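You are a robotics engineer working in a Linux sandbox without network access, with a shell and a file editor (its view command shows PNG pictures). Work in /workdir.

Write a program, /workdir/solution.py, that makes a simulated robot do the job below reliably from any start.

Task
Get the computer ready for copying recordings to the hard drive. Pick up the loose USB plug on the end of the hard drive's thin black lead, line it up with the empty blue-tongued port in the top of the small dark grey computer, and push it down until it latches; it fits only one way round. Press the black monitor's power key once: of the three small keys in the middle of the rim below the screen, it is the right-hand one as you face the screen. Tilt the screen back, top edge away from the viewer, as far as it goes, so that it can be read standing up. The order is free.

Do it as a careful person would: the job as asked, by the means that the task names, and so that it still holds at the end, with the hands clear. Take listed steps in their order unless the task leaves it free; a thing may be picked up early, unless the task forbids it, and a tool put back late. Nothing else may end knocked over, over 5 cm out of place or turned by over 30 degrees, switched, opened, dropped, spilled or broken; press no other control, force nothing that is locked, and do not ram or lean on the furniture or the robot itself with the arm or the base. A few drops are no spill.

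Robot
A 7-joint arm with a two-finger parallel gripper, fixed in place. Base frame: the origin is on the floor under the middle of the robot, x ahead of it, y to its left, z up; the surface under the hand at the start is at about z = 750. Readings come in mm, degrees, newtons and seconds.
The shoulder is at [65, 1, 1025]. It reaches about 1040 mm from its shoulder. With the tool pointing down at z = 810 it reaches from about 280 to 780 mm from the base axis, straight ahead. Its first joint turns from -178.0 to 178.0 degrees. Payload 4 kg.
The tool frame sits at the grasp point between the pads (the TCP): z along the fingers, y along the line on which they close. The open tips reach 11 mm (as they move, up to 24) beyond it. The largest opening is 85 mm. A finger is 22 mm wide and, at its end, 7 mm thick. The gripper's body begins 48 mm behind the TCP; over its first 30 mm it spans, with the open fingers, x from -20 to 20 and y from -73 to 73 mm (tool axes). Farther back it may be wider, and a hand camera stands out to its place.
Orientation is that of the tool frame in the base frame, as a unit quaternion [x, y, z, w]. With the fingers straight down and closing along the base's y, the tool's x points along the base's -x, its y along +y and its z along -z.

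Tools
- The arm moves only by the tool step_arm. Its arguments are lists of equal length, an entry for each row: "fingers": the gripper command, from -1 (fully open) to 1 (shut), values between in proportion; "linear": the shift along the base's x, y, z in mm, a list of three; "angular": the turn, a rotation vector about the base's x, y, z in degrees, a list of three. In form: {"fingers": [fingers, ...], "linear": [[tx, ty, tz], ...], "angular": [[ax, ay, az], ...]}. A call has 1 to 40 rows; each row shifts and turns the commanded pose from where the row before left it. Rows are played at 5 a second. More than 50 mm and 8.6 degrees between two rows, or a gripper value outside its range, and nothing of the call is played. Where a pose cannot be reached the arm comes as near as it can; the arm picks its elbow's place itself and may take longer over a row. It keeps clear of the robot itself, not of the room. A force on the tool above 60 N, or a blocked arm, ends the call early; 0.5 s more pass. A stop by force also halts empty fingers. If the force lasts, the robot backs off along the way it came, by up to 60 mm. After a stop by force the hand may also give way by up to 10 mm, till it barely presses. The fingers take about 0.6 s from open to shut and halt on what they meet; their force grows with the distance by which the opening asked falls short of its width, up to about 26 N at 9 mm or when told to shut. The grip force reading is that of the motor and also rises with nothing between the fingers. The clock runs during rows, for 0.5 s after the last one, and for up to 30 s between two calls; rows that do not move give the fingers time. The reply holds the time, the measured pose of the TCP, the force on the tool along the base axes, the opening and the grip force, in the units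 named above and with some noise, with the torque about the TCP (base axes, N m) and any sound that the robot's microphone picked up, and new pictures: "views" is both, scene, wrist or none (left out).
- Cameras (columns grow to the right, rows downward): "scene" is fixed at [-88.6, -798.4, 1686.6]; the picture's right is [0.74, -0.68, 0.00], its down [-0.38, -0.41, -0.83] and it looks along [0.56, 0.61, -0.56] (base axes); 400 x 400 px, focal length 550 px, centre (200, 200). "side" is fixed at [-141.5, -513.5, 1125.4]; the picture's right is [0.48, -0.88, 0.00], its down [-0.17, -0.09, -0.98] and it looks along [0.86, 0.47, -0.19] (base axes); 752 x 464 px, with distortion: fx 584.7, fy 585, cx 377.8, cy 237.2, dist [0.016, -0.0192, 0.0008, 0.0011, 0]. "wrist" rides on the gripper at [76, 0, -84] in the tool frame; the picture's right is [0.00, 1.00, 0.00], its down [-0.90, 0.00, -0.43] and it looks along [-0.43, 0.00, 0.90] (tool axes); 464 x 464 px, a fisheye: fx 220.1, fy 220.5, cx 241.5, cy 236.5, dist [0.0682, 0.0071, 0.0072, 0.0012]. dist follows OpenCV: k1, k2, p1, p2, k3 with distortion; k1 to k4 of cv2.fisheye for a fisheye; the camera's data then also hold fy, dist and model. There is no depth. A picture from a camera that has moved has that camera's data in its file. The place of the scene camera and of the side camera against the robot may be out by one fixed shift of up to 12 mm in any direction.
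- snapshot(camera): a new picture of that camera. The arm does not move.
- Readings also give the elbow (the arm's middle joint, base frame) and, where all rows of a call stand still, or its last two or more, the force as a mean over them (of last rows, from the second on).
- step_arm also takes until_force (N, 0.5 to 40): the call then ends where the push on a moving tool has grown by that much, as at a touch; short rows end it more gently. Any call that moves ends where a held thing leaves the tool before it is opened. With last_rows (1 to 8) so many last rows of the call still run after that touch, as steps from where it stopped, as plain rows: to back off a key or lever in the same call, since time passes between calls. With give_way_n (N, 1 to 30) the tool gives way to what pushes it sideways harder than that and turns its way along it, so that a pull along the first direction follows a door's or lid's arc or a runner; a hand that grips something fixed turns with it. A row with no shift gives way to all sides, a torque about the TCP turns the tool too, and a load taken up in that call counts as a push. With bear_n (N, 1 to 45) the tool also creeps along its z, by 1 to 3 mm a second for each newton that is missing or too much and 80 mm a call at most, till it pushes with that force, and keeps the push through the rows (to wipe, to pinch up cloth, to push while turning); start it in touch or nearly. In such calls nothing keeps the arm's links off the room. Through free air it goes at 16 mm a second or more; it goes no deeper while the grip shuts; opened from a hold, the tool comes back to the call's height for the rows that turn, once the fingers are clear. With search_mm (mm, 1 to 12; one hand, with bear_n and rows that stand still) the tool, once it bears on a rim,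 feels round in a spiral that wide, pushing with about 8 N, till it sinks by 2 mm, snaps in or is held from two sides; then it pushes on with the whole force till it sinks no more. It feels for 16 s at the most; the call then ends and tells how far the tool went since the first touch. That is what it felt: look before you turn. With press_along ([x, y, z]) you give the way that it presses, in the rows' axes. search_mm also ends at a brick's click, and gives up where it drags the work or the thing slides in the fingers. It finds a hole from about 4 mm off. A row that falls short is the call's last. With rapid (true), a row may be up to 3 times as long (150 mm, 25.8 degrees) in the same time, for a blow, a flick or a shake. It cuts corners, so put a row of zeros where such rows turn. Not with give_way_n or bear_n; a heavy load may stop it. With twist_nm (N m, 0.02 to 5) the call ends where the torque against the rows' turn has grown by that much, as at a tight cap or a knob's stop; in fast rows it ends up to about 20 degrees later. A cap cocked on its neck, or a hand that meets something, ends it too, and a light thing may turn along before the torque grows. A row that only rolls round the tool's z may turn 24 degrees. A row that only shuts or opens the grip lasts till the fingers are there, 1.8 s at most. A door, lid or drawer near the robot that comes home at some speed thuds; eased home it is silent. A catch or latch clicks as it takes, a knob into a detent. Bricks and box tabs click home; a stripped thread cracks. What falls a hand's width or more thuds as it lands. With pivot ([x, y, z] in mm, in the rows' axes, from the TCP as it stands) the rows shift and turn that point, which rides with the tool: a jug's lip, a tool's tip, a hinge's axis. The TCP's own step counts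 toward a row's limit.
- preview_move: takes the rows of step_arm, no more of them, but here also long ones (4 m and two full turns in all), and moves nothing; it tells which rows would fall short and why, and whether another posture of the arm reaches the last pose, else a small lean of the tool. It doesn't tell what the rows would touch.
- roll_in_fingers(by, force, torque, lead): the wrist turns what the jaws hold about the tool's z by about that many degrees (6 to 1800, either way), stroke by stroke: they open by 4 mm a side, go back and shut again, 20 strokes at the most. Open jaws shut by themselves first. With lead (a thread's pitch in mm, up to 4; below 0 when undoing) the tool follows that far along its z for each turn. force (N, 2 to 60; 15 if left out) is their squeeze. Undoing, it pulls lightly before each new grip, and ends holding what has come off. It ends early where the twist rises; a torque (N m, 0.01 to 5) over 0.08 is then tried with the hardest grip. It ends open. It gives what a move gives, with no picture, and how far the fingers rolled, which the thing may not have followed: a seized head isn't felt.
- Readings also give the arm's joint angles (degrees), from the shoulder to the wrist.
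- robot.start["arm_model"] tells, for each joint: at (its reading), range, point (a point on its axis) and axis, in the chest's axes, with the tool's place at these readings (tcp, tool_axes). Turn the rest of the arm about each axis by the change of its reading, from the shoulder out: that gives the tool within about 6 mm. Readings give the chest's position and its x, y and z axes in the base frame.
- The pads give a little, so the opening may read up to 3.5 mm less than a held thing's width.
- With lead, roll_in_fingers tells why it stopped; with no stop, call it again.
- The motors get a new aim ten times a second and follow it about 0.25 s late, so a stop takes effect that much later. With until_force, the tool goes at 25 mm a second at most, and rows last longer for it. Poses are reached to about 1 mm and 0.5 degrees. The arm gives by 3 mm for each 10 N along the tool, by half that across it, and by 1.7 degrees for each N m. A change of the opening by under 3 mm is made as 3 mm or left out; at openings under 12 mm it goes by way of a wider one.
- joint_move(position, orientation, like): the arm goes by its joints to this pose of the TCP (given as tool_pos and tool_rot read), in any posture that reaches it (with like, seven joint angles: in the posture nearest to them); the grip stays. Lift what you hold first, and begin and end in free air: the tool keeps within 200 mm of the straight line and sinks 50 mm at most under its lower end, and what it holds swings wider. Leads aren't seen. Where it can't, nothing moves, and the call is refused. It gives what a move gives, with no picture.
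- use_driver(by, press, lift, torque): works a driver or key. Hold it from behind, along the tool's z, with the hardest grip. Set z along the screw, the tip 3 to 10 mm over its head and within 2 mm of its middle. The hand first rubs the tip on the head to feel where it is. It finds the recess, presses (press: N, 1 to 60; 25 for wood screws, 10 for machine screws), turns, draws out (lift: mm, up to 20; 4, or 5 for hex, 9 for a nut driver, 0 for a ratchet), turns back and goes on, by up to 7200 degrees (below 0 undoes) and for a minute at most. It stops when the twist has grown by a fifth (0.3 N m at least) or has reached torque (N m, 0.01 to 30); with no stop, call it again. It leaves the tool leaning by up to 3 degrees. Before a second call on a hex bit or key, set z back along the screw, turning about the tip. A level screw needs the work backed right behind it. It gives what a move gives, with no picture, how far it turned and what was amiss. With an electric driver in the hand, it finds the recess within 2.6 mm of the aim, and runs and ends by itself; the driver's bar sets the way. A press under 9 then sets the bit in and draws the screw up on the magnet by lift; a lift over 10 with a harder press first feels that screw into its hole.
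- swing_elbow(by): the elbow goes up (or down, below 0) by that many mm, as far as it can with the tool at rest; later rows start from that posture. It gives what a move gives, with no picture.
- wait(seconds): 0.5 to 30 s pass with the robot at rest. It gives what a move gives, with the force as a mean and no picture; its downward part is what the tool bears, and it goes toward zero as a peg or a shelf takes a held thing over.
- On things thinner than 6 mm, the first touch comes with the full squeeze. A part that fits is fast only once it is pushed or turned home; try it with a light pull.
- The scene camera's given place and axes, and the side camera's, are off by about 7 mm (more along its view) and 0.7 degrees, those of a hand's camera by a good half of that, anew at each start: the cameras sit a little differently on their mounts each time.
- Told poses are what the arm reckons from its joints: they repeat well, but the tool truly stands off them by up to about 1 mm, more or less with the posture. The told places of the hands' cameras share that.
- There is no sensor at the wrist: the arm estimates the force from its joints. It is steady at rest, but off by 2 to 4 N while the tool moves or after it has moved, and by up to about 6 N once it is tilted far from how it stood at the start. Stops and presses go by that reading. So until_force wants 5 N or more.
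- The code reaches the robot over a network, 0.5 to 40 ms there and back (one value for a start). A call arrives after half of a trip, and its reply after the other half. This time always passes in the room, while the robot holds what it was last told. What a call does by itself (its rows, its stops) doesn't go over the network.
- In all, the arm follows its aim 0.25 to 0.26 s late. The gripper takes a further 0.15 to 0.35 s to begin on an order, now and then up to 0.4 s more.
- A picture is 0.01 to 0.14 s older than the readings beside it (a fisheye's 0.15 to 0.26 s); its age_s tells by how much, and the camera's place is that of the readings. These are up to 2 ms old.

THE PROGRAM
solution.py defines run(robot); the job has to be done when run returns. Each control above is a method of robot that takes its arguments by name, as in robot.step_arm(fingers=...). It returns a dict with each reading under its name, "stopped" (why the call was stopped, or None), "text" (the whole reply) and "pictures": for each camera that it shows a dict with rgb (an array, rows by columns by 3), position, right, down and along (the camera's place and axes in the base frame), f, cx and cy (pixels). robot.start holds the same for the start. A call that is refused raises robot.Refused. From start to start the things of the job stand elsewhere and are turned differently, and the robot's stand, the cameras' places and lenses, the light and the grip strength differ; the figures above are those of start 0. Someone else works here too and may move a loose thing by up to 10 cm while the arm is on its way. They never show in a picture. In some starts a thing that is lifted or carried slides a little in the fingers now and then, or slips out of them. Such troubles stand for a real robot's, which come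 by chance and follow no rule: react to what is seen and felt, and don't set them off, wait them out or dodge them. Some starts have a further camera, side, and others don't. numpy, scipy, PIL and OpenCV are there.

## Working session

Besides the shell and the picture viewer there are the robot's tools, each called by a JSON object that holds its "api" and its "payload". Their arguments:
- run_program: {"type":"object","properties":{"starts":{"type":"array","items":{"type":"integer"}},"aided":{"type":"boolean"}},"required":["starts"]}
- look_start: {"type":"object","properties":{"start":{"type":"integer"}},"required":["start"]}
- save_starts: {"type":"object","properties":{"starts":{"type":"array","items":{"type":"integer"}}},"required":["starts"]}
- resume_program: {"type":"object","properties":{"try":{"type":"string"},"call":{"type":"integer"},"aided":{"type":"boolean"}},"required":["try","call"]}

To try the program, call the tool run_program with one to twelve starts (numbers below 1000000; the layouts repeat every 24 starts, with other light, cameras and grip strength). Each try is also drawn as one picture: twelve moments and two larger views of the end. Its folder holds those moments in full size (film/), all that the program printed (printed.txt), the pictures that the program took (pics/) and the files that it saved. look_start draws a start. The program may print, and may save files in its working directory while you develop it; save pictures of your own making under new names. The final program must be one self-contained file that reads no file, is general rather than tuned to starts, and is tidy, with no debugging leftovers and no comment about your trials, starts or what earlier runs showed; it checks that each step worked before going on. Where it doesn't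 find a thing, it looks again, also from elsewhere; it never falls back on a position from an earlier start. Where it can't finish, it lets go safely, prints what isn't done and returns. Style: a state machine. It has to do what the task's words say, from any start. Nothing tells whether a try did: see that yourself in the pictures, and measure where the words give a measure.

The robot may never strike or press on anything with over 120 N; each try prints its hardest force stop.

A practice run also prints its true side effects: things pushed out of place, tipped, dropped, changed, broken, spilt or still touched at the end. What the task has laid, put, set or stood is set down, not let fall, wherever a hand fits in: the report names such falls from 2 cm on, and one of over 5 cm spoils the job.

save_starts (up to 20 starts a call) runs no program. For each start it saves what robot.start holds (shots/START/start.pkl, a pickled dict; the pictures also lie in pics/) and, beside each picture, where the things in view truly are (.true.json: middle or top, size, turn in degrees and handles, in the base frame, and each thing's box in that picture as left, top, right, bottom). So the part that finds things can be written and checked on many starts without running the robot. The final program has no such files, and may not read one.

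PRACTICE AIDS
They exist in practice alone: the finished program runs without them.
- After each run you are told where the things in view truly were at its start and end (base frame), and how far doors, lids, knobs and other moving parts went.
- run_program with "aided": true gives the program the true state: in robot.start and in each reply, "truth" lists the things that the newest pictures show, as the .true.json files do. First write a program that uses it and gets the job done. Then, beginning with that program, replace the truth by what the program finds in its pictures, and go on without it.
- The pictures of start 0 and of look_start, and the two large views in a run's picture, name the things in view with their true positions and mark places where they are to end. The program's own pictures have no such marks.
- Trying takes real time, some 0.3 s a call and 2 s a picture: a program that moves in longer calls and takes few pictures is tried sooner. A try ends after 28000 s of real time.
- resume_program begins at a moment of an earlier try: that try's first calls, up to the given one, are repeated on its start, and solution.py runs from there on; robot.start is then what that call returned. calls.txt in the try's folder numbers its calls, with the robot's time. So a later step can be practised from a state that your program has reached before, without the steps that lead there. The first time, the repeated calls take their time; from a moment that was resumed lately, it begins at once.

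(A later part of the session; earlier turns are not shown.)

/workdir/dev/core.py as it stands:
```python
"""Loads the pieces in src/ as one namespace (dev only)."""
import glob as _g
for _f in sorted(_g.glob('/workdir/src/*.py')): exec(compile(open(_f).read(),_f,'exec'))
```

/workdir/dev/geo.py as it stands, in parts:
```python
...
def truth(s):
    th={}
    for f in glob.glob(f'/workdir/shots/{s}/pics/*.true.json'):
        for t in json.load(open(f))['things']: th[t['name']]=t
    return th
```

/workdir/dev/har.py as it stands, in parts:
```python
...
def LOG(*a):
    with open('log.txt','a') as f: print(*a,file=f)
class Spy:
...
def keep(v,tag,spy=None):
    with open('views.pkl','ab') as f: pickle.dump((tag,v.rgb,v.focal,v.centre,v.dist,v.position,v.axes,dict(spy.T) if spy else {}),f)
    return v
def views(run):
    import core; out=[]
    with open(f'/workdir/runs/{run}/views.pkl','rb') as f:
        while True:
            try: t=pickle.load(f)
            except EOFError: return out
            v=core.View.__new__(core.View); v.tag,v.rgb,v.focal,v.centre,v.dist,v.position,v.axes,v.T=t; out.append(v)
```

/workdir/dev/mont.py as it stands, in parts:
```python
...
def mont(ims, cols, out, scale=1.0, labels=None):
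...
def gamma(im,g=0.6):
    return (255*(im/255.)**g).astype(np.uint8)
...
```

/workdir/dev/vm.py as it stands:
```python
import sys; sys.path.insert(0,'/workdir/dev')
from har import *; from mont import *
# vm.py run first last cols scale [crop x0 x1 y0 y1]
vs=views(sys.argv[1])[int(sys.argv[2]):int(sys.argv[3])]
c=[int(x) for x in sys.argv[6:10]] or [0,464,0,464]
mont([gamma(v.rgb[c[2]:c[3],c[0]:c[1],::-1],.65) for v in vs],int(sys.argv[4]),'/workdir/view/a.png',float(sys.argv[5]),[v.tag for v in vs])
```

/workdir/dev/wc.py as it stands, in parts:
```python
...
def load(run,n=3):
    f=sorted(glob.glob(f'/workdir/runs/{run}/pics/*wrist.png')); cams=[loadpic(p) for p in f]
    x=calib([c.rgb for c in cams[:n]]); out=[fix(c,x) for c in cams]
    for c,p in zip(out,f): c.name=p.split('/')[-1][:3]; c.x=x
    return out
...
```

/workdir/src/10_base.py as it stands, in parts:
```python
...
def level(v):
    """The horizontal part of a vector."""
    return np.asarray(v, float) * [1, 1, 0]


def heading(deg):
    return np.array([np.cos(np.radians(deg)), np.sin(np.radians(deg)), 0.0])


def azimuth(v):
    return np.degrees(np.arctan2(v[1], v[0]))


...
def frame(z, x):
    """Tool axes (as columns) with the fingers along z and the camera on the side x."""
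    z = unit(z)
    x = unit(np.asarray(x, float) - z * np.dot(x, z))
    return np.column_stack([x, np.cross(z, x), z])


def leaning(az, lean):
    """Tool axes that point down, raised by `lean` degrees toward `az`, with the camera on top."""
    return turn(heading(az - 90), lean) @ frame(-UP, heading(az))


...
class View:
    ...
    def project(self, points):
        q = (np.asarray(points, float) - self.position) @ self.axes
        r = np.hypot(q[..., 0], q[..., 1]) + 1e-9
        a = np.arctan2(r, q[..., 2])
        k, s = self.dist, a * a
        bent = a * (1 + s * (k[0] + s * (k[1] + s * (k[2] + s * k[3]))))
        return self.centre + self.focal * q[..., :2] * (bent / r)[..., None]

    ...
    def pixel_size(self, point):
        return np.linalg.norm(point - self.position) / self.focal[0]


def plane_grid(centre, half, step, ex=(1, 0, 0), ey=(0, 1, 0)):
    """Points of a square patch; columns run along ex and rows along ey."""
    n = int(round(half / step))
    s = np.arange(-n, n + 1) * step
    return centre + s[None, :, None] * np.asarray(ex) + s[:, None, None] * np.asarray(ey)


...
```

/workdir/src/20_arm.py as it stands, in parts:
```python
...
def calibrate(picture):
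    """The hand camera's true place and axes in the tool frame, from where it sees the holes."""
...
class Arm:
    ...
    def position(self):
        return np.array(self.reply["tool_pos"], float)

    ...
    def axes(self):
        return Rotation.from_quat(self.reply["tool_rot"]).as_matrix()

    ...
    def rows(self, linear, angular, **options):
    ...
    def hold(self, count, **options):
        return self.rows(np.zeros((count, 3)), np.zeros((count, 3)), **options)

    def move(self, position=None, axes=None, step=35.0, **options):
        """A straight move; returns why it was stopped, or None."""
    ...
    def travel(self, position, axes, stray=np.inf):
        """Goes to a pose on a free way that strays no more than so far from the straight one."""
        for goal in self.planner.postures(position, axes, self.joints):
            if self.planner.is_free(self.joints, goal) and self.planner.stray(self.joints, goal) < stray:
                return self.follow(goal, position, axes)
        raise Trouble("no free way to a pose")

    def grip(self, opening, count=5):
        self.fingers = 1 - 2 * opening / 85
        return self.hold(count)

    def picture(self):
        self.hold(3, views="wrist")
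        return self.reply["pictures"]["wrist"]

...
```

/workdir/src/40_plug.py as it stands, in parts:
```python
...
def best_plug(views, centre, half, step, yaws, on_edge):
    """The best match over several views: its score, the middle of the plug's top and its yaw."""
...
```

View /workdir/view/a.png

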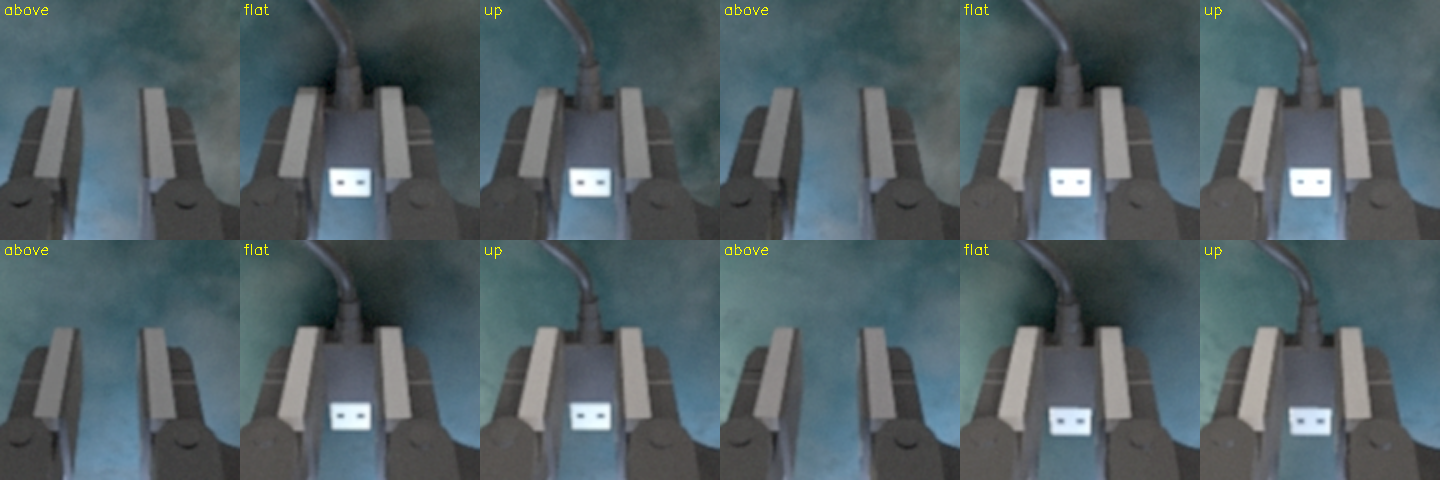

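```bash
cd /workdir
cat > solution.py <<'EOF'
import sys; sys.path.insert(0,'/workdir/dev')
from har import *
from core import *
DOWN=[0,0,-1]
def run(robot):
    robot=Spy(robot); a=Arm(robot); T=robot.T
    a.mount=pickle.load(open('/workdir/runs/022_start3/mount.pkl','rb'))
    import geo
    cc=geo.truth(3)['small computer']; c=np.array(cc['centre'])
    ex=heading(cc['yaw']); ey=heading(cc['yaw']+90); port=c+65*UP-25*ex-69.5*ey; h=ey
    a.planner.obstacles={'m':Box([646,-328,932],30.7,[40,446,366]),'c':Box(c,cc['yaw'],[170,220,130])}
    def tr(): LOG('    TRUTH',T['hard drive plug']['centre'],T['hard drive plug']['foot_top_z'],(a.axes.T@(T['hard drive plug']['centre']-a.position)).round(1))
    def look(tag): v=keep(a.look(),tag,robot); tr(); return v
    def find(vs,c):
        s,m,y=best_plug(vs,c,40,1.0,np.arange(0,360,10),True); s,m,y=best_plug(vs,m,3,.5,y+np.arange(-10,11,2),True); LOG('    FIND',round(s,2),m.round(1),y)
        return level(m),y
    m=np.array([422,138.,0]); y=108; g=16; F=20
    t=heading(y); a.grip(30,3); a.grip(g,1); a.go(m+835*UP+76*t,frame(-UP,-t)); m,y=find([look('above')],m)
    t=heading(y); L=heading(y+90); R=frame(-np.cos(np.radians(30))*UP+.5*L,-t)
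    P0=m-8*t+3.5*L+750*UP
    def P(th): return P0+15.8*(np.cos(np.radians(108-th))*L+np.sin(np.radians(108-th))*UP)-R@[0,g/2,24.4]
    a.go(P(0)+20*UP,R); a.go(P(0)+1*UP,R,6); a.hold(5,bear_n=8,press_along=DOWN)
    d=np.diff([P(th) for th in np.linspace(0,56,22)],axis=0)
    a.rows(d,0*d,bear_n=8,press_along=DOWN); a.grip(0); LOG('RESULT0',a.opening)
    cc_=a.position+a.axes@[0,0,24.4]
    a.go(level(cc_)+(760+24.4)*UP,frame(-UP,-t)); a.hold(8,bear_n=F,press_along=DOWN); LOG('RESULT1',a.opening,a.position[2]-774.4)
    w=[2.5]*3+[-2.5]*6+[2.5]*6+[-2.5]*3
    a.rows([[0,0,0]]*len(w),[k*L for k in w],bear_n=F,press_along=DOWN,pivot=[0,0,-22]);  LOG('RESULT2',a.opening,a.position[2]-774.4)
    a.hold(3,bear_n=10,press_along=DOWN); look('flat')
    TIP=np.array([-29.8,0,a.position[2]-754]); LOG('TIP',TIP); b=90
    a.go(a.position+80*UP,None,15); look('lifted')
    az=azimuth(port-[60,0,0]); Ri=leaning(azimuth(h),b)
    a.travel(np.array([60,0,900])+430*heading(az),leaning(az,0),60)
    a.go(np.array([60,0,980])+620*heading(az),leaning(az,b),20); look('pitched')
    a.go(port+30*UP-Ri@TIP,Ri,20); look('over'); robot.snapshot(camera='side')
    a.go(port+6*UP-Ri@TIP,Ri,10); look('near')
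    a.move(port-12*UP-Ri@TIP,Ri,1,until_force=8); look('touch'); LOG('tip',a.position+a.axes@TIP-port)
    a.hold(10,bear_n=20,search_mm=4,press_along=DOWN); look('searched'); robot.snapshot(camera='side'); LOG('tip',a.position+a.axes@TIP-port, a.axes[:,2])
    a.grip(35); look('open'); a.go(a.position-60*a.axes[:,2],None,10); look('back'); a.go(a.position+60*UP-60*h,None,20); look('away')
EOF
```

```text
(no output)
```

{"api": "resume_program", "payload": {"try": "022_start3", "call": 32, "aided": true}}

```text
start 3: the program ran to its end; ended at 138 s after 40 calls; force stops 0; side effects: none; picture: runs/027_start3/film.png
truly, at the start (base frame, mm): hard drive plug middle [442.0, -159.0, 757.0], turned 33.0 degrees; small computer middle [881.0, 111.0, 815.0], turned -98.0 degrees; monitor power key middle [621.0, -348.0, 820.0], slid to -0.0 (shut 0.0, open 1.0); monitor screen middle [636.0, -334.0, 962.0], turned to 0.0 degrees (shut -15.0, open 4.0); hard drive lead middle [540.0, -27.0, 753.0]
truly, at the end (base frame, mm): hard drive plug middle [810.0, 128.0, 889.0], turned -148.0 degrees; small computer middle [881.0, 111.0, 815.0], turned -98.0 degrees; monitor power key middle [621.0, -348.0, 820.0], slid to -0.0 (shut 0.0, open 1.0); monitor screen middle [636.0, -334.0, 962.0], turned to 0.0 degrees (shut -15.0, open 4.0); hard drive lead middle [717.0, 60.0, 814.0]; capo lever middle [739.0, 265.0, 755.0], turned to 0.0 degrees (shut 0.0, open -24.0); ukulele capo middle [732.0, 292.0, 755.0], turned -90.0 degrees; external hard drive middle [690.0, -25.0, 758.0], turned -90.0 degrees; video plug middle [931.0, 32.0, 895.0], turned -98.0 degrees; monitor video lead middle [776.0, -114.0, 786.0]; wax tin lid middle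 [785.0, 435.0, 768.0], turned -90.0 degrees; wax tin middle [785.0, 435.0, 760.0], turned -90.0 degrees; stubby screwdriver middle [925.0, 370.0, 766.0], turned -65.0 degrees; monitor cord middle [758.0, -159.0, 763.0]; computer plug middle [1018.0, -60.0, 880.0], turned -90.0 degrees; computer cord middle [992.0, -24.0, 777.0]
truly, parts that move: monitor power key slides from 0 (shut) to 1 (open) mm: -0 at the start, -0 to -0 on the way, -0 at the end; monitor screen turns from -15 (shut) to 4 (open) degrees: 0 at the start, 0 to 0 on the way, 0 at the end; spruce ukulele e string tuning peg turns from 0 (shut) to 360 (open) degrees: 0 at the start, 0 to 0 on the way, 0 at the end; spruce ukulele a string tuning peg turns from 0 (shut) to 360 (open) degrees: 0 at the start, 0 to 0 on the way, 0 at the end; spruce ukulele c string tuning peg turns from 0 (shut) to 360 (open) degrees: -0 at the start, -0 to -0 on the way, -0 at the end; spruce ukulele g string tuning peg turns from 0 (shut) to 360 (open) degrees: -0 at the start, -0 to -0 on the way, -0 at the end; capo lever turns from 0 (shut) to -24 (open) degrees: 0 at the start, 0 to 0 on the way, 0 at the end; spruce ukulele a string slides from 0 (shut) to 3 (open) mm: 0 at the start, 0 to 0 on the way, 0 at the end
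```

```bash
cd /workdir && r=$(ls runs | tail -1); tail -42 runs/$r/log.txt | cut -c1-260; python3 dev/vm.py $r 1 11 5 1.3 130 350 170 390
```

```text
12 step_ 85.8 [419.0, 128.6, 785.2] F [0.5, -1.1, -0.2] o 15.1 34.6 q [20, 34, 2, 118, -2, 28, -89]   
13 step_ 87.9 [419.9, 129.0, 777.9] F [-2.4, -0.7, 19.4] o 14.9 34.8 q [20, 35, 2, 118, -3, 26, -89]   
RESULT1 14.9 3.5
14 step_ 92.0 [420.6, 129.2, 774.4] F [-2.0, 0.9, 18.0] o 14.9 34.8 q [22, 36, 3, 118, -4, 26, -88]   
RESULT2 14.9 0.0
15 step_ 93.1 [420.6, 129.2, 774.4] F [-0.2, 1.2, 9.5] o 14.9 34.5 q [21, 36, 3, 118, -4, 26, -88]   
16 step_ 94.2 [420.6, 129.2, 774.4] F [-0.1, 1.2, 9.5] o 14.9 34.9 q [21, 36, 3, 118, -4, 26, -88]   PIC
    TRUTH [418.0, 136.0, 754.0] [750.0, 758.0] [-7.3  0.4 20.4]
TIP [-29.8   0.   20.4]
17 step_ 96.0 [418.5, 128.2, 850.7] F [0.3, -1.2, -0.9] o 15.7 34.6 q [22, 26, 4, 115, -3, 39, -88]   
18 step_ 96.7 [420.8, 128.8, 854.1] F [-1.3, -0.4, -1.5] o 15.7 34.6 q [22, 25, 4, 115, -3, 40, -88]   
19 step_ 97.8 [420.8, 128.8, 853.8] F [-1.4, -0.5, -1.4] o 15.7 34.8 q [22, 25, 4, 115, -3, 40, -88]   PIC
    TRUTH [418.0, 136.0, 833.0] [822.0, 843.0] [-7.7  0.5 20.8]
20 joint 100.8 [453.4, 108.3, 876.2] F [-0.9, -0.7, -0.7] o 15.7 34.5 q [16, 26, 2, 108, -1, 46, -44]   
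21 joint 103.8 [482.1, 81.1, 899.9] F [-0.1, 0.9, 0.2] o 15.7 34.6 q [10, 26, -1, 102, 1, 52, 0]   
22 step_ 107.5 [668.8, 118.5, 980.2] F [-2.2, -1.3, -0.7] o 15.1 34.7 q [11, 50, 0, 132, 0, -92, 0]   
23 step_ 108.6 [669.3, 118.3, 979.7] F [-1.2, -1.3, 0.5] o 15.1 35.4 q [11, 50, 0, 132, 0, -92, 0]   PIC
    TRUTH [690.0, 123.0, 972.0] [949.0, 996.0] [-7.6 -0.8 21.2]
24 step_ 110.5 [796.2, 149.3, 940.2] F [-2.7, -2.7, -0.4] o 15.1 35.1 q [22, 60, -4, 100, -33, -75, 13]   
25 step_ 111.7 [796.2, 148.9, 940.0] F [-3.7, -1.9, -0.9] o 15.1 35.2 q [22, 60, -4, 100, -32, -75, 13]   PIC
    TRUTH [818.0, 146.0, 933.0] [909.0, 956.0] [-7.  -0.2 22. ]
27 step_ 112.8 [796.1, 148.4, 916.4] F [-2.4, -1.5, 0.5] o 15.1 34.7 q [21, 63, -3, 100, -31, -77, 11]   
28 step_ 113.9 [795.9, 148.6, 916.1] F [-2.5, -1.4, 0.5] o 15.1 34.8 q [22, 63, -3, 100, -31, -77, 11]   PIC
    TRUTH [817.0, 146.0, 909.0] [885.0, 932.0] [-7.1 -0.2 21.3]
29 step_ 117.4 [795.7, 148.4, 910.0] F [-2.6, -3.0, 1.4] o 15.1 34.9 q [22, 64, -3, 99, -32, -78, 11] stopped in row 14: the force on the tool changed by as much as was asked; the commanded pose now lies on the row's line, as far along as the tool got ["stoppe
30 step_ 118.5 [795.7, 148.4, 910.2] F [-1.6, -0.8, 1.9] o 15.1 34.9 q [22, 64, -3, 99, -32, -77, 11]   PIC
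    TRUTH [817.0, 146.0, 903.0] [880.0, 926.0] [-7.2 -0.6 21.4]
tip [0.294321   0.25872931 0.42112109]
31 step_ 127.2 [788.7, 142.3, 909.5] F [2.2, -6.2, 7.5] o 14.9 34.7 q [23, 65, -3, 98, -36, -79, 12]  ['the tool went since the first touch: [-6.7, -6.2, -0.6]'] 
32 step_ 128.4 [788.7, 142.4, 909.6] F [2.1, -5.9, 7.5] o 14.9 34.4 q [23, 65, -3, 98, -36, -79, 12]   PIC
    TRUTH [810.0, 139.0, 903.0] [880.0, 926.0] [-7.1 -0.8 21.4]
tip [-6.32795739 -7.13736412  0.2432355 ] [ 0.98072061 -0.1942407   0.02139253]
34 step_ 130.8 [788.7, 142.3, 909.6] F [-1.3, -1.7, -0.1] o 34.8 0.0 q [23, 65, -3, 98, -36, -79, 12]   
35 step_ 131.9 [788.7, 142.3, 909.5] F [-1.3, -1.9, 0.0] o 34.8 0.2 q [23, 65, -3, 98, -36, -79, 12]   PIC
    TRUTH [810.0, 128.0, 889.0] [880.0, 897.0] [-21.    9.9  23.2]
36 step_ 133.8 [727.7, 159.6, 900.9] F [-0.5, -1.5, -0.9] o 34.8 0.1 q [27, 64, -5, 108, -40, -87, 8]   
37 step_ 134.5 [729.5, 153.1, 907.1] F [-1.0, -1.9, -0.5] o 34.8 0.0 q [27, 63, -4, 108, -39, -86, 8]   
38 step_ 135.7 [729.5, 153.4, 907.4] F [-1.0, -1.9, -0.6] o 34.8 0.1 q [27, 63, -4, 108, -39, -86, 8]   PIC
    TRUTH [810.0, 128.0, 889.0] [880.0, 897.0] [-18.8  10.   83.7]
39 step_ 137.2 [669.7, 161.3, 966.5] F [-0.5, -2.1, -0.2] o 34.8 0.0 q [30, 54, -8, 120, -45, -90, 9]   
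40 step_ 138.3 [669.7, 161.3, 966.4] F [-0.7, -2.1, -0.1] o 34.8 0.1 q [30, 54, -8, 120, -45, -90, 9]   PIC
    TRUTH [810.0, 128.0, 889.0] [880.0, 897.0] [-78.1   6.8 143.6]
```

View /workdir/view/a.png

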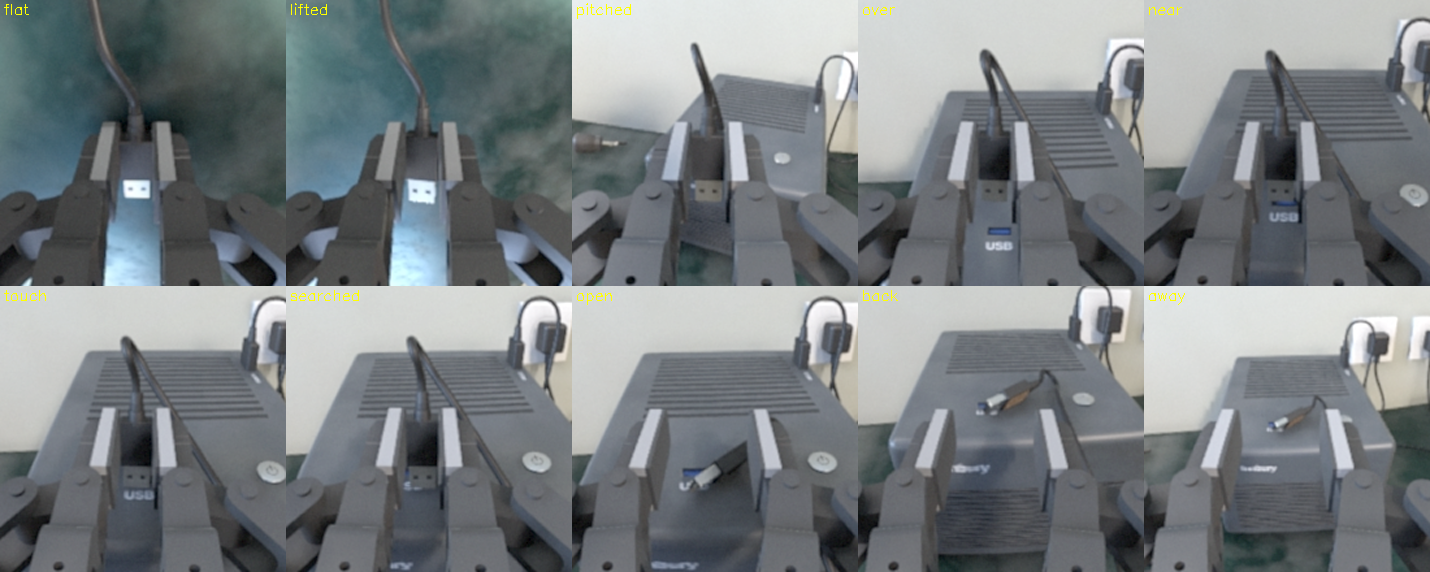

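```bash
cd /workdir
cat > dev/p1.py <<'EOF'
import sys; sys.path.insert(0,'/workdir/dev')
from har import *; from core import *; from mont import *; import geo
ims=[];lab=[]
for run,s,tags in (('022_start3',3,('port1','port2')),('022_start10',10,('port1','port2','over')),('027_start3',3,('over','near','touch'))):
    cc=geo.truth(s)['small computer']; c=np.array(cc['centre']); ex=heading(cc['yaw']); ey=heading(cc['yaw']+90); port=c+65*UP-25*ex-69.5*ey
    for v in views(run):
        if v.tag in tags:
            g=plane_grid(port,18,0.1,ex,-ey); uv=v.project(g).astype(np.float32)
            im=gamma(cv2.remap(v.rgb,uv[...,0],uv[...,1],cv2.INTER_CUBIC)[...,::-1],.6).copy()
            cv2.rectangle(im,(120,157),(240,203),(0,255,0),1); ims.append(im); lab.append(f'{s} {v.tag} {v.pixel_size(port):.2f}')
mont(ims,4,'view/a.png',1,lab)
EOF
python3 dev/p1.py
```

```text
(no output)
```

View /workdir/view/a.png

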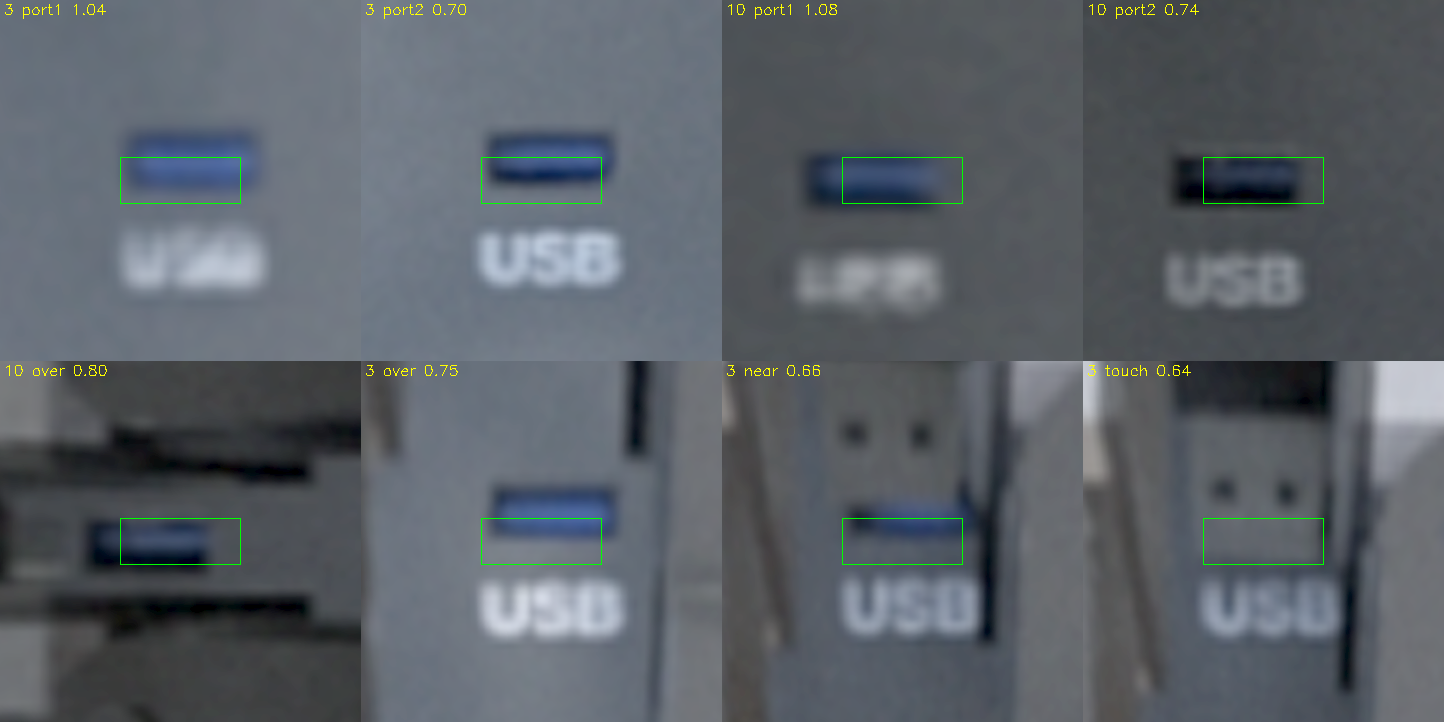

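```bash
cd /workdir && cat > solution.py <<'EOF'
import sys; sys.path.insert(0,'/workdir/dev')
from har import *
from core import *
DOWN=[0,0,-1]
def run(robot):
    robot=Spy(robot); a=Arm(robot); T=robot.T; a.fingers=1.0
    a.mount=pickle.load(open('/workdir/runs/022_start3/mount.pkl','rb'))
    def look(tag): v=keep(a.look(),tag,robot); return v
    import geo
    cc=geo.truth(3)['small computer']; c=np.array(cc['centre'])
    ex=heading(cc['yaw']); ey=heading(cc['yaw']+90); port=c+65*UP-23.9*ex-66.7*ey
    TIP=np.array([-29.8,0,20.4]); h=ey; R=leaning(azimuth(h),90); s=np.cross(UP,h)
    def tip(): p=a.position+a.axes@TIP-port; return np.round([p@h,p@s,p[2]],1)
    def F(): p=np.array(a.reply['contact_force']); return np.round([p@h,p@s,p[2]],1)
    for w,pre in [(0,3),(0.8,3),(-.8,3),(1.6,3),(-1.6,3),(2.4,3),(-2.4,3),(0,1.5),(0,5)]:
        a.go(port+6*h+w*s+3*UP-R@TIP,R,5); t0=tip(); F0=F()
        a.rows([[0,0,-(3+pre)/4]]*4+[[0,0,0]]*2,[[0,0,0]]*6); t1=tip(); F1=F()-F0
        a.rows([-.6*h]*10,[[0,0,0]]*10); t2=tip(); F2=F()-F0
        a.rows([-.6*h]*10,[[0,0,0]]*10); t3=tip(); F3=F()-F0
        a.rows([.6*h]*10,[[0,0,0]]*10); t4=tip(); F4=F()-F0
        LOG('SWEEP',w,pre,t0,t1,F1.round(1),'|',t2,F2.round(1),'|',t3,F3.round(1),'|',t4,F4.round(1),a.opening)
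        a.rows([[0,0,(5+pre)/3]]*3,[[0,0,0]]*3)
    look('end')
EOF
```

```text
(no output)
```

{"api": "resume_program", "payload": {"try": "027_start3", "call": 60, "aided": true}}

```text
start 3: the program ran to its end; ended at 218 s after 55 calls; force stops 0; side effects: usb plug is still touched; drive lead is still touched; picture: runs/028_start3/film.png
truly, at the start (base frame, mm): hard drive plug middle [442.0, -159.0, 757.0], turned 33.0 degrees; small computer middle [881.0, 111.0, 815.0], turned -98.0 degrees; monitor power key middle [621.0, -348.0, 820.0], slid to -0.0 (shut 0.0, open 1.0); monitor screen middle [636.0, -334.0, 962.0], turned to 0.0 degrees (shut -15.0, open 4.0); hard drive lead middle [540.0, -27.0, 753.0]
truly, at the end (base frame, mm): hard drive plug middle [820.0, 144.0, 906.0], turned -98.0 degrees; small computer middle [881.0, 111.0, 815.0], turned -98.0 degrees; monitor power key middle [621.0, -348.0, 820.0], slid to -0.0 (shut 0.0, open 1.0); monitor screen middle [636.0, -334.0, 962.0], turned to 0.0 degrees (shut -15.0, open 4.0); computer power button middle [806.0, 79.0, 881.0], slid to -0.0 (shut 0.0, open 2.0); hard drive lead middle [726.0, 68.0, 838.0]; video plug middle [931.0, 32.0, 895.0], turned -98.0 degrees; capo lever middle [739.0, 265.0, 755.0], turned to 0.0 degrees (shut 0.0, open -24.0); ukulele capo middle [732.0, 292.0, 755.0], turned -90.0 degrees; external hard drive middle [690.0, -25.0, 758.0], turned -90.0 degrees; monitor video lead middle [776.0, -114.0, 786.0]; computer cord middle [992.0, -24.0, 777.0]; computer plug middle [1018.0, -60.0, 880.0], turned -90.0 degrees; stubby screwdriver middle [925.0, 370.0, 766.0], turned -65.0 degrees; wax tin lid middle [785.0, 435.0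, 768.0], turned -90.0 degrees; wax tin middle [785.0, 435.0, 760.0], turned -90.0 degrees
truly, parts that move: monitor power key slides from 0 (shut) to 1 (open) mm: -0 at the start, -0 to -0 on the way, -0 at the end; monitor screen turns from -15 (shut) to 4 (open) degrees: 0 at the start, 0 to 0 on the way, 0 at the end; spruce ukulele e string tuning peg turns from 0 (shut) to 360 (open) degrees: 0 at the start, 0 to 0 on the way, 0 at the end; spruce ukulele a string tuning peg turns from 0 (shut) to 360 (open) degrees: 0 at the start, 0 to 0 on the way, 0 at the end; spruce ukulele c string tuning peg turns from 0 (shut) to 360 (open) degrees: -0 at the start, -0 to -0 on the way, -0 at the end; spruce ukulele g string tuning peg turns from 0 (shut) to 360 (open) degrees: -0 at the start, -0 to -0 on the way, -0 at the end; capo lever turns from 0 (shut) to -24 (open) degrees: 0 at the start, 0 to 0 on the way, 0 at the end; spruce ukulele a string slides from 0 (shut) to 3 (open) mm: 0 at the start, 0 to 0 on the way, 0 at the end
```

```bash
cd /workdir && r=$(ls runs | tail -1); grep -E "SWEEP|stopped" runs/$r/log.txt | cut -c1-260
```

```text
SWEEP 0 3 [ 6.  -0.5  3. ] [ 5.4 -0.2 -0.8] [-2.2 -1.8  5.2] | [ 4.7 -0.7 -1.2] [8.9 1.2 3.5] | [-1.  -0.5  0.2] [9.6 0.2 2.5] | [-0.8 -0.5 -1.6] [-3.9 -2.5  4.7] 14.9
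SWEEP 0.8 3 [5.5 0.3 3.7] [5.9 0.5 2. ] [-2.5  0.1  5. ] | [2.  0.1 2.1] [ 1.8 -1.7  4.9] | [-1.7 -0.6 -1.3] [ 8.5  1.2 -0.6] | [-1.4 -0.5 -1.5] [-1.3 -1.3  3. ] 14.9
SWEEP -0.8 3 [ 6.5 -0.7  3.2] [ 6.2 -0.6  2.1] [-1.2 -1.1  6. ] | [ 2.1 -1.   2.2] [6.4 0.7 5.3] | [-3.9 -0.8  1.9] [ 6.7 -1.4  3.8] | [-2.  -0.2 -1.8] [-0.1 -0.9  3.4] 14.9
SWEEP 1.6 3 [5.8 2.2 3.4] [5.6 2.1 2.1] [-2.7 -0.8  6.8] | [3.  2.  1.7] [3.3 1.3 5.2] | [-3.1  1.8  2. ] [ 4.7 -0.3  3.8] | [-1.7  2.4  1.7] [-5.9 -2.4  6.3] 14.9
SWEEP -1.6 3 [ 5.7 -1.4  3.2] [ 5.6 -1.1  1.8] [-1.1 -0.4  6.6] | [ 2.6 -1.9  2. ] [ 6.  -1.   4.1] | [-4.5 -1.4  1.8] [ 6.1 -1.9  3.5] | [ 0.  -0.3  1.9] [-1.8 -1.   6.3] 14.9
SWEEP 2.4 3 [5.4 3.2 3.9] [6.2 2.8 1.8] [-3.2 -0.4  6.7] | [2.6 2.5 1.6] [ 4.1 -0.9  4.4] | [-4.2  2.1  1.6] [3.1 0.2 5.9] | [-2.3  3.1  1.6] [-5.7 -1.4  8.1] 14.9
SWEEP -2.4 3 [ 6.2 -2.6  3.5] [ 5.9 -2.6  1.8] [-2.  -0.7  5.5] | [ 2.9 -2.9  1.8] [ 5.6 -0.6  4.7] | [-3.9 -2.9  1.5] [ 5.6 -2.1  4.4] | [-0.8 -1.9  1.7] [-3.3 -1.8  6. ] 14.9
SWEEP 0 1.5 [6.7 0.5 3.5] [6.1 0.6 1.5] [-1.5  0.   5.5] | [1.8 0.4 1.7] [3.7 0.5 4.3] | [-3.8  0.5 -1.2] [5.8 0.7 1.9] | [-3.5  0.7 -1.2] [-5.2 -0.7  2.8] 14.9
SWEEP 0 5 [ 5.7 -0.2  3.4] [6.3 0.8 1.6] [-2.   0.9  5.2] | [2.9 0.2 1.7] [6.3 0.5 4.9] | [-3.   0.   1.5] [6.1 1.2 5.1] | [-1.   0.8  1.6] [-4.7 -0.2  7.1] 14.9
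```

```bash
cd /workdir && cat > dev/p2.py <<'EOF'
import sys; sys.path.insert(0,'/workdir/dev')
from har import *; from core import *; from mont import *; import geo
mp,ma=pickle.load(open('runs/022_start3/mount.pkl','rb'))
ims=[];lab=[]
for run,tags in (('027_start3',('flat','lifted','pitched','near','touch')),('028_start3',('end',))):
    for v in views(run):
        if v.tag in tags:
            v.position,v.axes=mp,ma
            x0,y0,S=205,240,7
            im=cv2.resize(gamma(v.rgb[y0:y0+100,x0:x0+60,::-1],.55),None,fx=S,fy=S,interpolation=cv2.INTER_CUBIC)
            for (s0,s1,w,t) in ((0,12,6,2.25),(12,33,7.5,4)):
                P=np.array([[-29.8+s,k*w,20.4-t] for s,k in ((s0,-1),(s0,1),(s1,1),(s1,-1))])
                for p in (v.project(P)-[x0,y0]+.5)*S: cv2.circle(im,tuple(int(q) for q in p),2,(0,255,0),-1)
            ims.append(im); lab.append(v.tag)
mont(ims,6,'view/a.png',.6,lab)
EOF
python3 dev/p2.py
```

```text
(no output)
```

View /workdir/view/a.png

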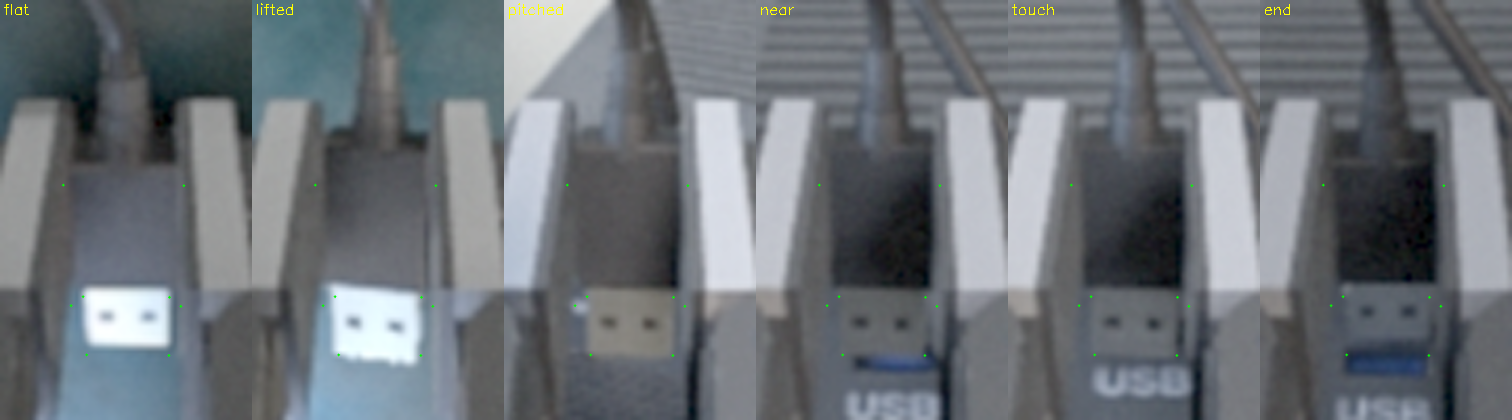

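```bash
cd /workdir
cat > solution.py <<'EOF'
import sys; sys.path.insert(0,'/workdir/dev')
from har import *
from core import *
DOWN=[0,0,-1]
def run(robot):
    robot=Spy(robot); a=Arm(robot); T=robot.T
    def tr(): LOG('    TRUTH',{k:v for k,v in T['monitor screen'].items() if k!='box'},{k:v for k,v in T['monitor power key'].items() if k!='box'})
    def look(tag): v=keep(a.look(),tag,robot); tr(); return v
    p=a.position; p[2]=1240; a.go(p); a.mount=calibrate(a.picture()); pickle.dump(a.mount,open('mount.pkl','wb'))
    a.planner.obstacles={'m':Box([646,-328,932],30.7,[40,446,366])}
    a.travel(np.array([380,0,1240.]),leaning(0,0))
    na=30.7; n=heading(na); r=heading(na-90); key=np.array([621,-348,820.]); R=leaning(na,60); E=np.array([11,0,24.5])
    a.travel(key-200*n+170*UP,R); look('far')
    a.go(key-70*n+30*UP-R@E,R); look('mid'); a.grip(0)
    a.go(key-15*n+2*r-R@E,R,15); look('near')
    a.rows([.6*n]*35+[-4*n]*3,[[0,0,0]]*38,until_force=6,last_rows=3); LOG('E',(a.position+R@E-key)@n); look('pressed'); robot.snapshot(camera='side')
    a.go(key-70*n+30*UP-R@E,R); a.grip(85); look('after')
    a.go(key-200*n+170*UP,R); look('far2')
    top=np.array([636,-334,1100.]); R=leaning(na,60); a.grip(0)
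    a.go(top-100*n-R@E,R); look('top far'); a.go(top-20*n-R@E,R); look('top near')
    for k in range(20):
        a.rows([1.5*n]*3+[[0,0,0]]*2,[[0,0,0]]*5,views='wrist'); f=np.array(a.reply['contact_force']); t=T['monitor screen']
        LOG('PUSH',round((a.position+a.axes@E-top)@n,1),round(f@n,1),round(f[2],1),{k:v for k,v in t.items() if k not in('box','name','size')})
        if f@n<-22: break
    a.go(a.position-60*n); look('tilted'); robot.snapshot(camera='side')
EOF
```

```text
(no output)
```

{"api": "run_program", "payload": {"starts": [0], "aided": true}}

```text
start 0: the program ran to its end; ended at 90 s after 52 calls; force stops 0; side effects: none; picture: runs/029_start0/film.png
truly, at the start (base frame, mm): hard drive plug middle [442.0, -159.0, 757.0], turned 33.0 degrees; small computer middle [878.0, 175.0, 815.0], turned 172.0 degrees; monitor power key middle [621.0, -348.0, 820.0], slid to -0.0 (shut 0.0, open 1.0); monitor screen middle [636.0, -334.0, 962.0], turned to 0.0 degrees (shut -15.0, open 4.0)
truly, at the end (base frame, mm): hard drive plug middle [442.0, -159.0, 757.0], turned 33.0 degrees; small computer middle [878.0, 175.0, 815.0], turned 172.0 degrees; monitor power key middle [600.0, -349.0, 835.0], slid to -0.0 (shut 0.0, open 1.0); monitor screen middle [648.0, -320.0, 968.0], turned to -14.7 degrees (shut -15.0, open 4.0); monitor brighter key middle [590.0, -330.0, 835.0], slid to -0.0 (shut 0.0, open 1.0); monitor dimmer key middle [581.0, -312.0, 835.0], slid to -0.0 (shut 0.0, open 1.0); monitor middle [662.0, -313.0, 844.0], turned -63.0 degrees; tuner display middle [517.0, -295.0, 800.0], turned to -0.0 degrees (shut -150.0, open 150.0); tuner power button middle [501.0, -312.0, 795.0], slid to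 -0.0 (shut 0.0, open 1.0); mahogany ukulele a string tuning peg middle [522.0, -386.0, 776.0], turned to -0.0 degrees (shut 0.0, open 360.0); clip tuner middle [514.0, -303.0, 774.0], turned -26.0 degrees; mahogany ukulele e string tuning peg middle [537.0, -355.0, 767.0], turned to -0.0 degrees (shut 0.0, open 360.0); mahogany ukulele g string tuning peg middle [446.0, -348.0, 776.0], turned to -0.0 degrees (shut 0.0, open 360.0); mahogany ukulele c string tuning peg middle [461.0, -317.0, 768.0], turned to -0.0 degrees (shut 0.0, open 360.0); nail clipper lever middle [438.0, -393.0, 768.0], turned to -0.0 degrees (shut 0.0, open 28.0); nail clipper middle [437.0, -387.0, 756.0], turned -81.0 degrees
truly, parts that move: monitor power key slides from 0 (shut) to 1 (open) mm: -0 at the start, -0 to -0 on the way, -0 at the end; monitor screen turns from -15 (shut) to 4 (open) degrees: 0 at the start, -15 to 1 on the way, -14.7 at the end; monitor dimmer key slides from 0 (shut) to 1 (open) mm: -0 at the start, -0 to -0 on the way, -0 at the end; monitor brighter key slides from 0 (shut) to 1 (open) mm: -0 at the start, -0 to -0 on the way, -0 at the end; mahogany ukulele e string slides from 0 (shut) to 3 (open) mm: 0 at the start, 0 to 0 on the way, 0 at the end; mahogany ukulele c string slides from 0 (shut) to 3 (open) mm: 0 at the start, 0 to 0 on the way, 0 at the end; mahogany ukulele a string slides from 0 (shut) to 3 (open) mm: 0 at the start, 0 to 0 on the way, 0 at the end; mahogany ukulele g string slides from 0 (shut) to 3 (open) mm: 0 at the start, 0 to 0 on the way, 0 at the end
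```

```bash
cd /workdir && r=$(ls runs | tail -1); grep -E "PUSH|stopped|heard|^E" runs/$r/log.txt | cut -c1-330; grep TRUTH runs/$r/log.txt | sed -n '1p;5p;$p'; python3 dev/vm.py $r 0 9 3 1.0
```

```text
16 step_ 41.7 [593.8, -366.6, 822.7] F [-0.5, -1.3, -1.3] o 0.0 20.9 q [-62, 64, -5, 74, 115, -65, -48]  ['heard: click, click'] 
E -6.16645766787217
PUSH -18.4 -4.0 -1.3 {'centre': [636.0, -334.0, 962.0], 'moves': 'turns', 'axis': [0.51, -0.86, 0.0], 'pivot': [660.0, -320.0, 920.0], 'now': 1.0, 'shut_open': [-15.0, 4.0]}
PUSH -17.3 -8.8 -1.5 {'centre': [636.0, -334.0, 962.0], 'moves': 'turns', 'axis': [0.51, -0.86, 0.0], 'pivot': [661.0, -320.0, 920.0], 'now': 0.7, 'shut_open': [-15.0, 4.0]}
PUSH -13.0 -8.9 -1.2 {'centre': [637.0, -334.0, 962.0], 'moves': 'turns', 'axis': [0.51, -0.86, 0.0], 'pivot': [661.0, -320.0, 920.0], 'now': -0.7, 'shut_open': [-15.0, 4.0]}
PUSH -8.0 -8.4 -0.4 {'centre': [638.0, -333.0, 963.0], 'moves': 'turns', 'axis': [0.51, -0.86, 0.0], 'pivot': [661.0, -320.0, 920.0], 'now': -2.1, 'shut_open': [-15.0, 4.0]}
PUSH -2.9 -9.2 1.5 {'centre': [639.0, -332.0, 964.0], 'moves': 'turns', 'axis': [0.51, -0.86, 0.0], 'pivot': [661.0, -320.0, 920.0], 'now': -3.8, 'shut_open': [-15.0, 4.0]}
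PUSH 1.4 -8.4 1.2 {'centre': [640.0, -332.0, 964.0], 'moves': 'turns', 'axis': [0.51, -0.86, 0.0], 'pivot': [661.0, -319.0, 920.0], 'now': -5.1, 'shut_open': [-15.0, 4.0]}
PUSH 6.2 -9.1 2.4 {'centre': [641.0, -331.0, 965.0], 'moves': 'turns', 'axis': [0.51, -0.86, 0.0], 'pivot': [661.0, -319.0, 920.0], 'now': -6.5, 'shut_open': [-15.0, 4.0]}
PUSH 10.9 -7.6 3.5 {'centre': [642.0, -330.0, 966.0], 'moves': 'turns', 'axis': [0.51, -0.86, 0.0], 'pivot': [661.0, -319.0, 920.0], 'now': -8.0, 'shut_open': [-15.0, 4.0]}
PUSH 15.8 -8.0 3.7 {'centre': [644.0, -330.0, 966.0], 'moves': 'turns', 'axis': [0.51, -0.86, 0.0], 'pivot': [661.0, -319.0, 920.0], 'now': -9.4, 'shut_open': [-15.0, 4.0]}
PUSH 20.6 -9.0 5.4 {'centre': [645.0, -329.0, 967.0], 'moves': 'turns', 'axis': [0.51, -0.86, 0.0], 'pivot': [662.0, -319.0, 920.0], 'now': -10.8, 'shut_open': [-15.0, 4.0]}
PUSH 25.4 -8.2 4.3 {'centre': [646.0, -329.0, 967.0], 'moves': 'turns', 'axis': [0.51, -0.86, 0.0], 'pivot': [662.0, -319.0, 920.0], 'now': -12.3, 'shut_open': [-15.0, 4.0]}
PUSH 30.3 -8.1 2.8 {'centre': [647.0, -328.0, 968.0], 'moves': 'turns', 'axis': [0.51, -0.86, 0.0], 'pivot': [662.0, -319.0, 920.0], 'now': -13.8, 'shut_open': [-15.0, 4.0]}
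PUSH 34.6 -9.3 2.9 {'centre': [648.0, -327.0, 968.0], 'moves': 'turns', 'axis': [0.51, -0.86, 0.0], 'pivot': [662.0, -319.0, 920.0], 'now': -15.0, 'shut_open': [-15.0, 4.0]}
PUSH 36.8 -12.6 3.1 {'centre': [649.0, -326.0, 968.0], 'moves': 'turns', 'axis': [0.5, -0.86, 0.0], 'pivot': [663.0, -318.0, 920.0], 'now': -15.0, 'shut_open': [-15.0, 4.0]}
PUSH 41.5 -12.7 5.3 {'centre': [651.0, -323.0, 970.0], 'moves': 'turns', 'axis': [0.49, -0.87, 0.0], 'pivot': [664.0, -316.0, 922.0], 'now': -15.0, 'shut_open': [-15.0, 4.0]}
PUSH 46.4 -13.2 7.0 {'centre': [654.0, -321.0, 971.0], 'moves': 'turns', 'axis': [0.49, -0.87, 0.0], 'pivot': [666.0, -314.0, 923.0], 'now': -15.0, 'shut_open': [-15.0, 4.0]}
PUSH 50.9 -12.9 8.7 {'centre': [656.0, -319.0, 972.0], 'moves': 'turns', 'axis': [0.48, -0.88, 0.0], 'pivot': [668.0, -313.0, 924.0], 'now': -15.0, 'shut_open': [-15.0, 4.0]}
PUSH 56.2 -11.7 9.1 {'centre': [659.0, -317.0, 974.0], 'moves': 'turns', 'axis': [0.47, -0.88, 0.0], 'pivot': [670.0, -311.0, 925.0], 'now': -15.0, 'shut_open': [-15.0, 4.0]}
PUSH 61.2 -10.9 9.2 {'centre': [661.0, -315.0, 975.0], 'moves': 'turns', 'axis': [0.46, -0.89, 0.0], 'pivot': [673.0, -309.0, 926.0], 'now': -15.0, 'shut_open': [-15.0, 4.0]}
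PUSH 65.7 -11.2 10.4 {'centre': [664.0, -312.0, 976.0], 'moves': 'turns', 'axis': [0.46, -0.89, 0.0], 'pivot': [675.0, -307.0, 927.0], 'now': -15.0, 'shut_open': [-15.0, 4.0]}
    TRUTH {'name': 'monitor screen', 'centre': [636.0, -334.0, 962.0], 'moves': 'turns', 'axis': [0.51, -0.86, 0.0], 'pivot': [660.0, -320.0, 920.0], 'now': 0.0, 'shut_open': [-15.0, 4.0]} {'name': 'monitor power key', 'centre': [621.0, -348.0, 820.0], 'moves': 'slides', 'axis': [0.86, 0.51, 0.0], 'now': -0.0, 'shut_open': [0.0, 1.0]}
    TRUTH {'name': 'monitor screen', 'centre': [636.0, -334.0, 962.0], 'moves': 'turns', 'axis': [0.51, -0.86, 0.0], 'pivot': [660.0, -320.0, 920.0], 'now': 1.0, 'shut_open': [-15.0, 4.0]} {'name': 'monitor power key', 'centre': [622.0, -347.0, 819.0], 'moves': 'slides', 'axis': [0.86, 0.51, 0.02], 'now': -0.0, 'shut_open': [0.0, 1.0]}
    TRUTH {'name': 'monitor screen', 'centre': [648.0, -320.0, 968.0], 'moves': 'turns', 'axis': [0.45, -0.89, 0.0], 'pivot': [662.0, -313.0, 920.0], 'now': -14.7, 'shut_open': [-15.0, 4.0]} {'name': 'monitor power key', 'centre': [622.0, -347.0, 819.0], 'moves': 'slides', 'axis': [0.86, 0.51, 0.02], 'now': -0.0, 'shut_open': [0.0, 1.0]}
```

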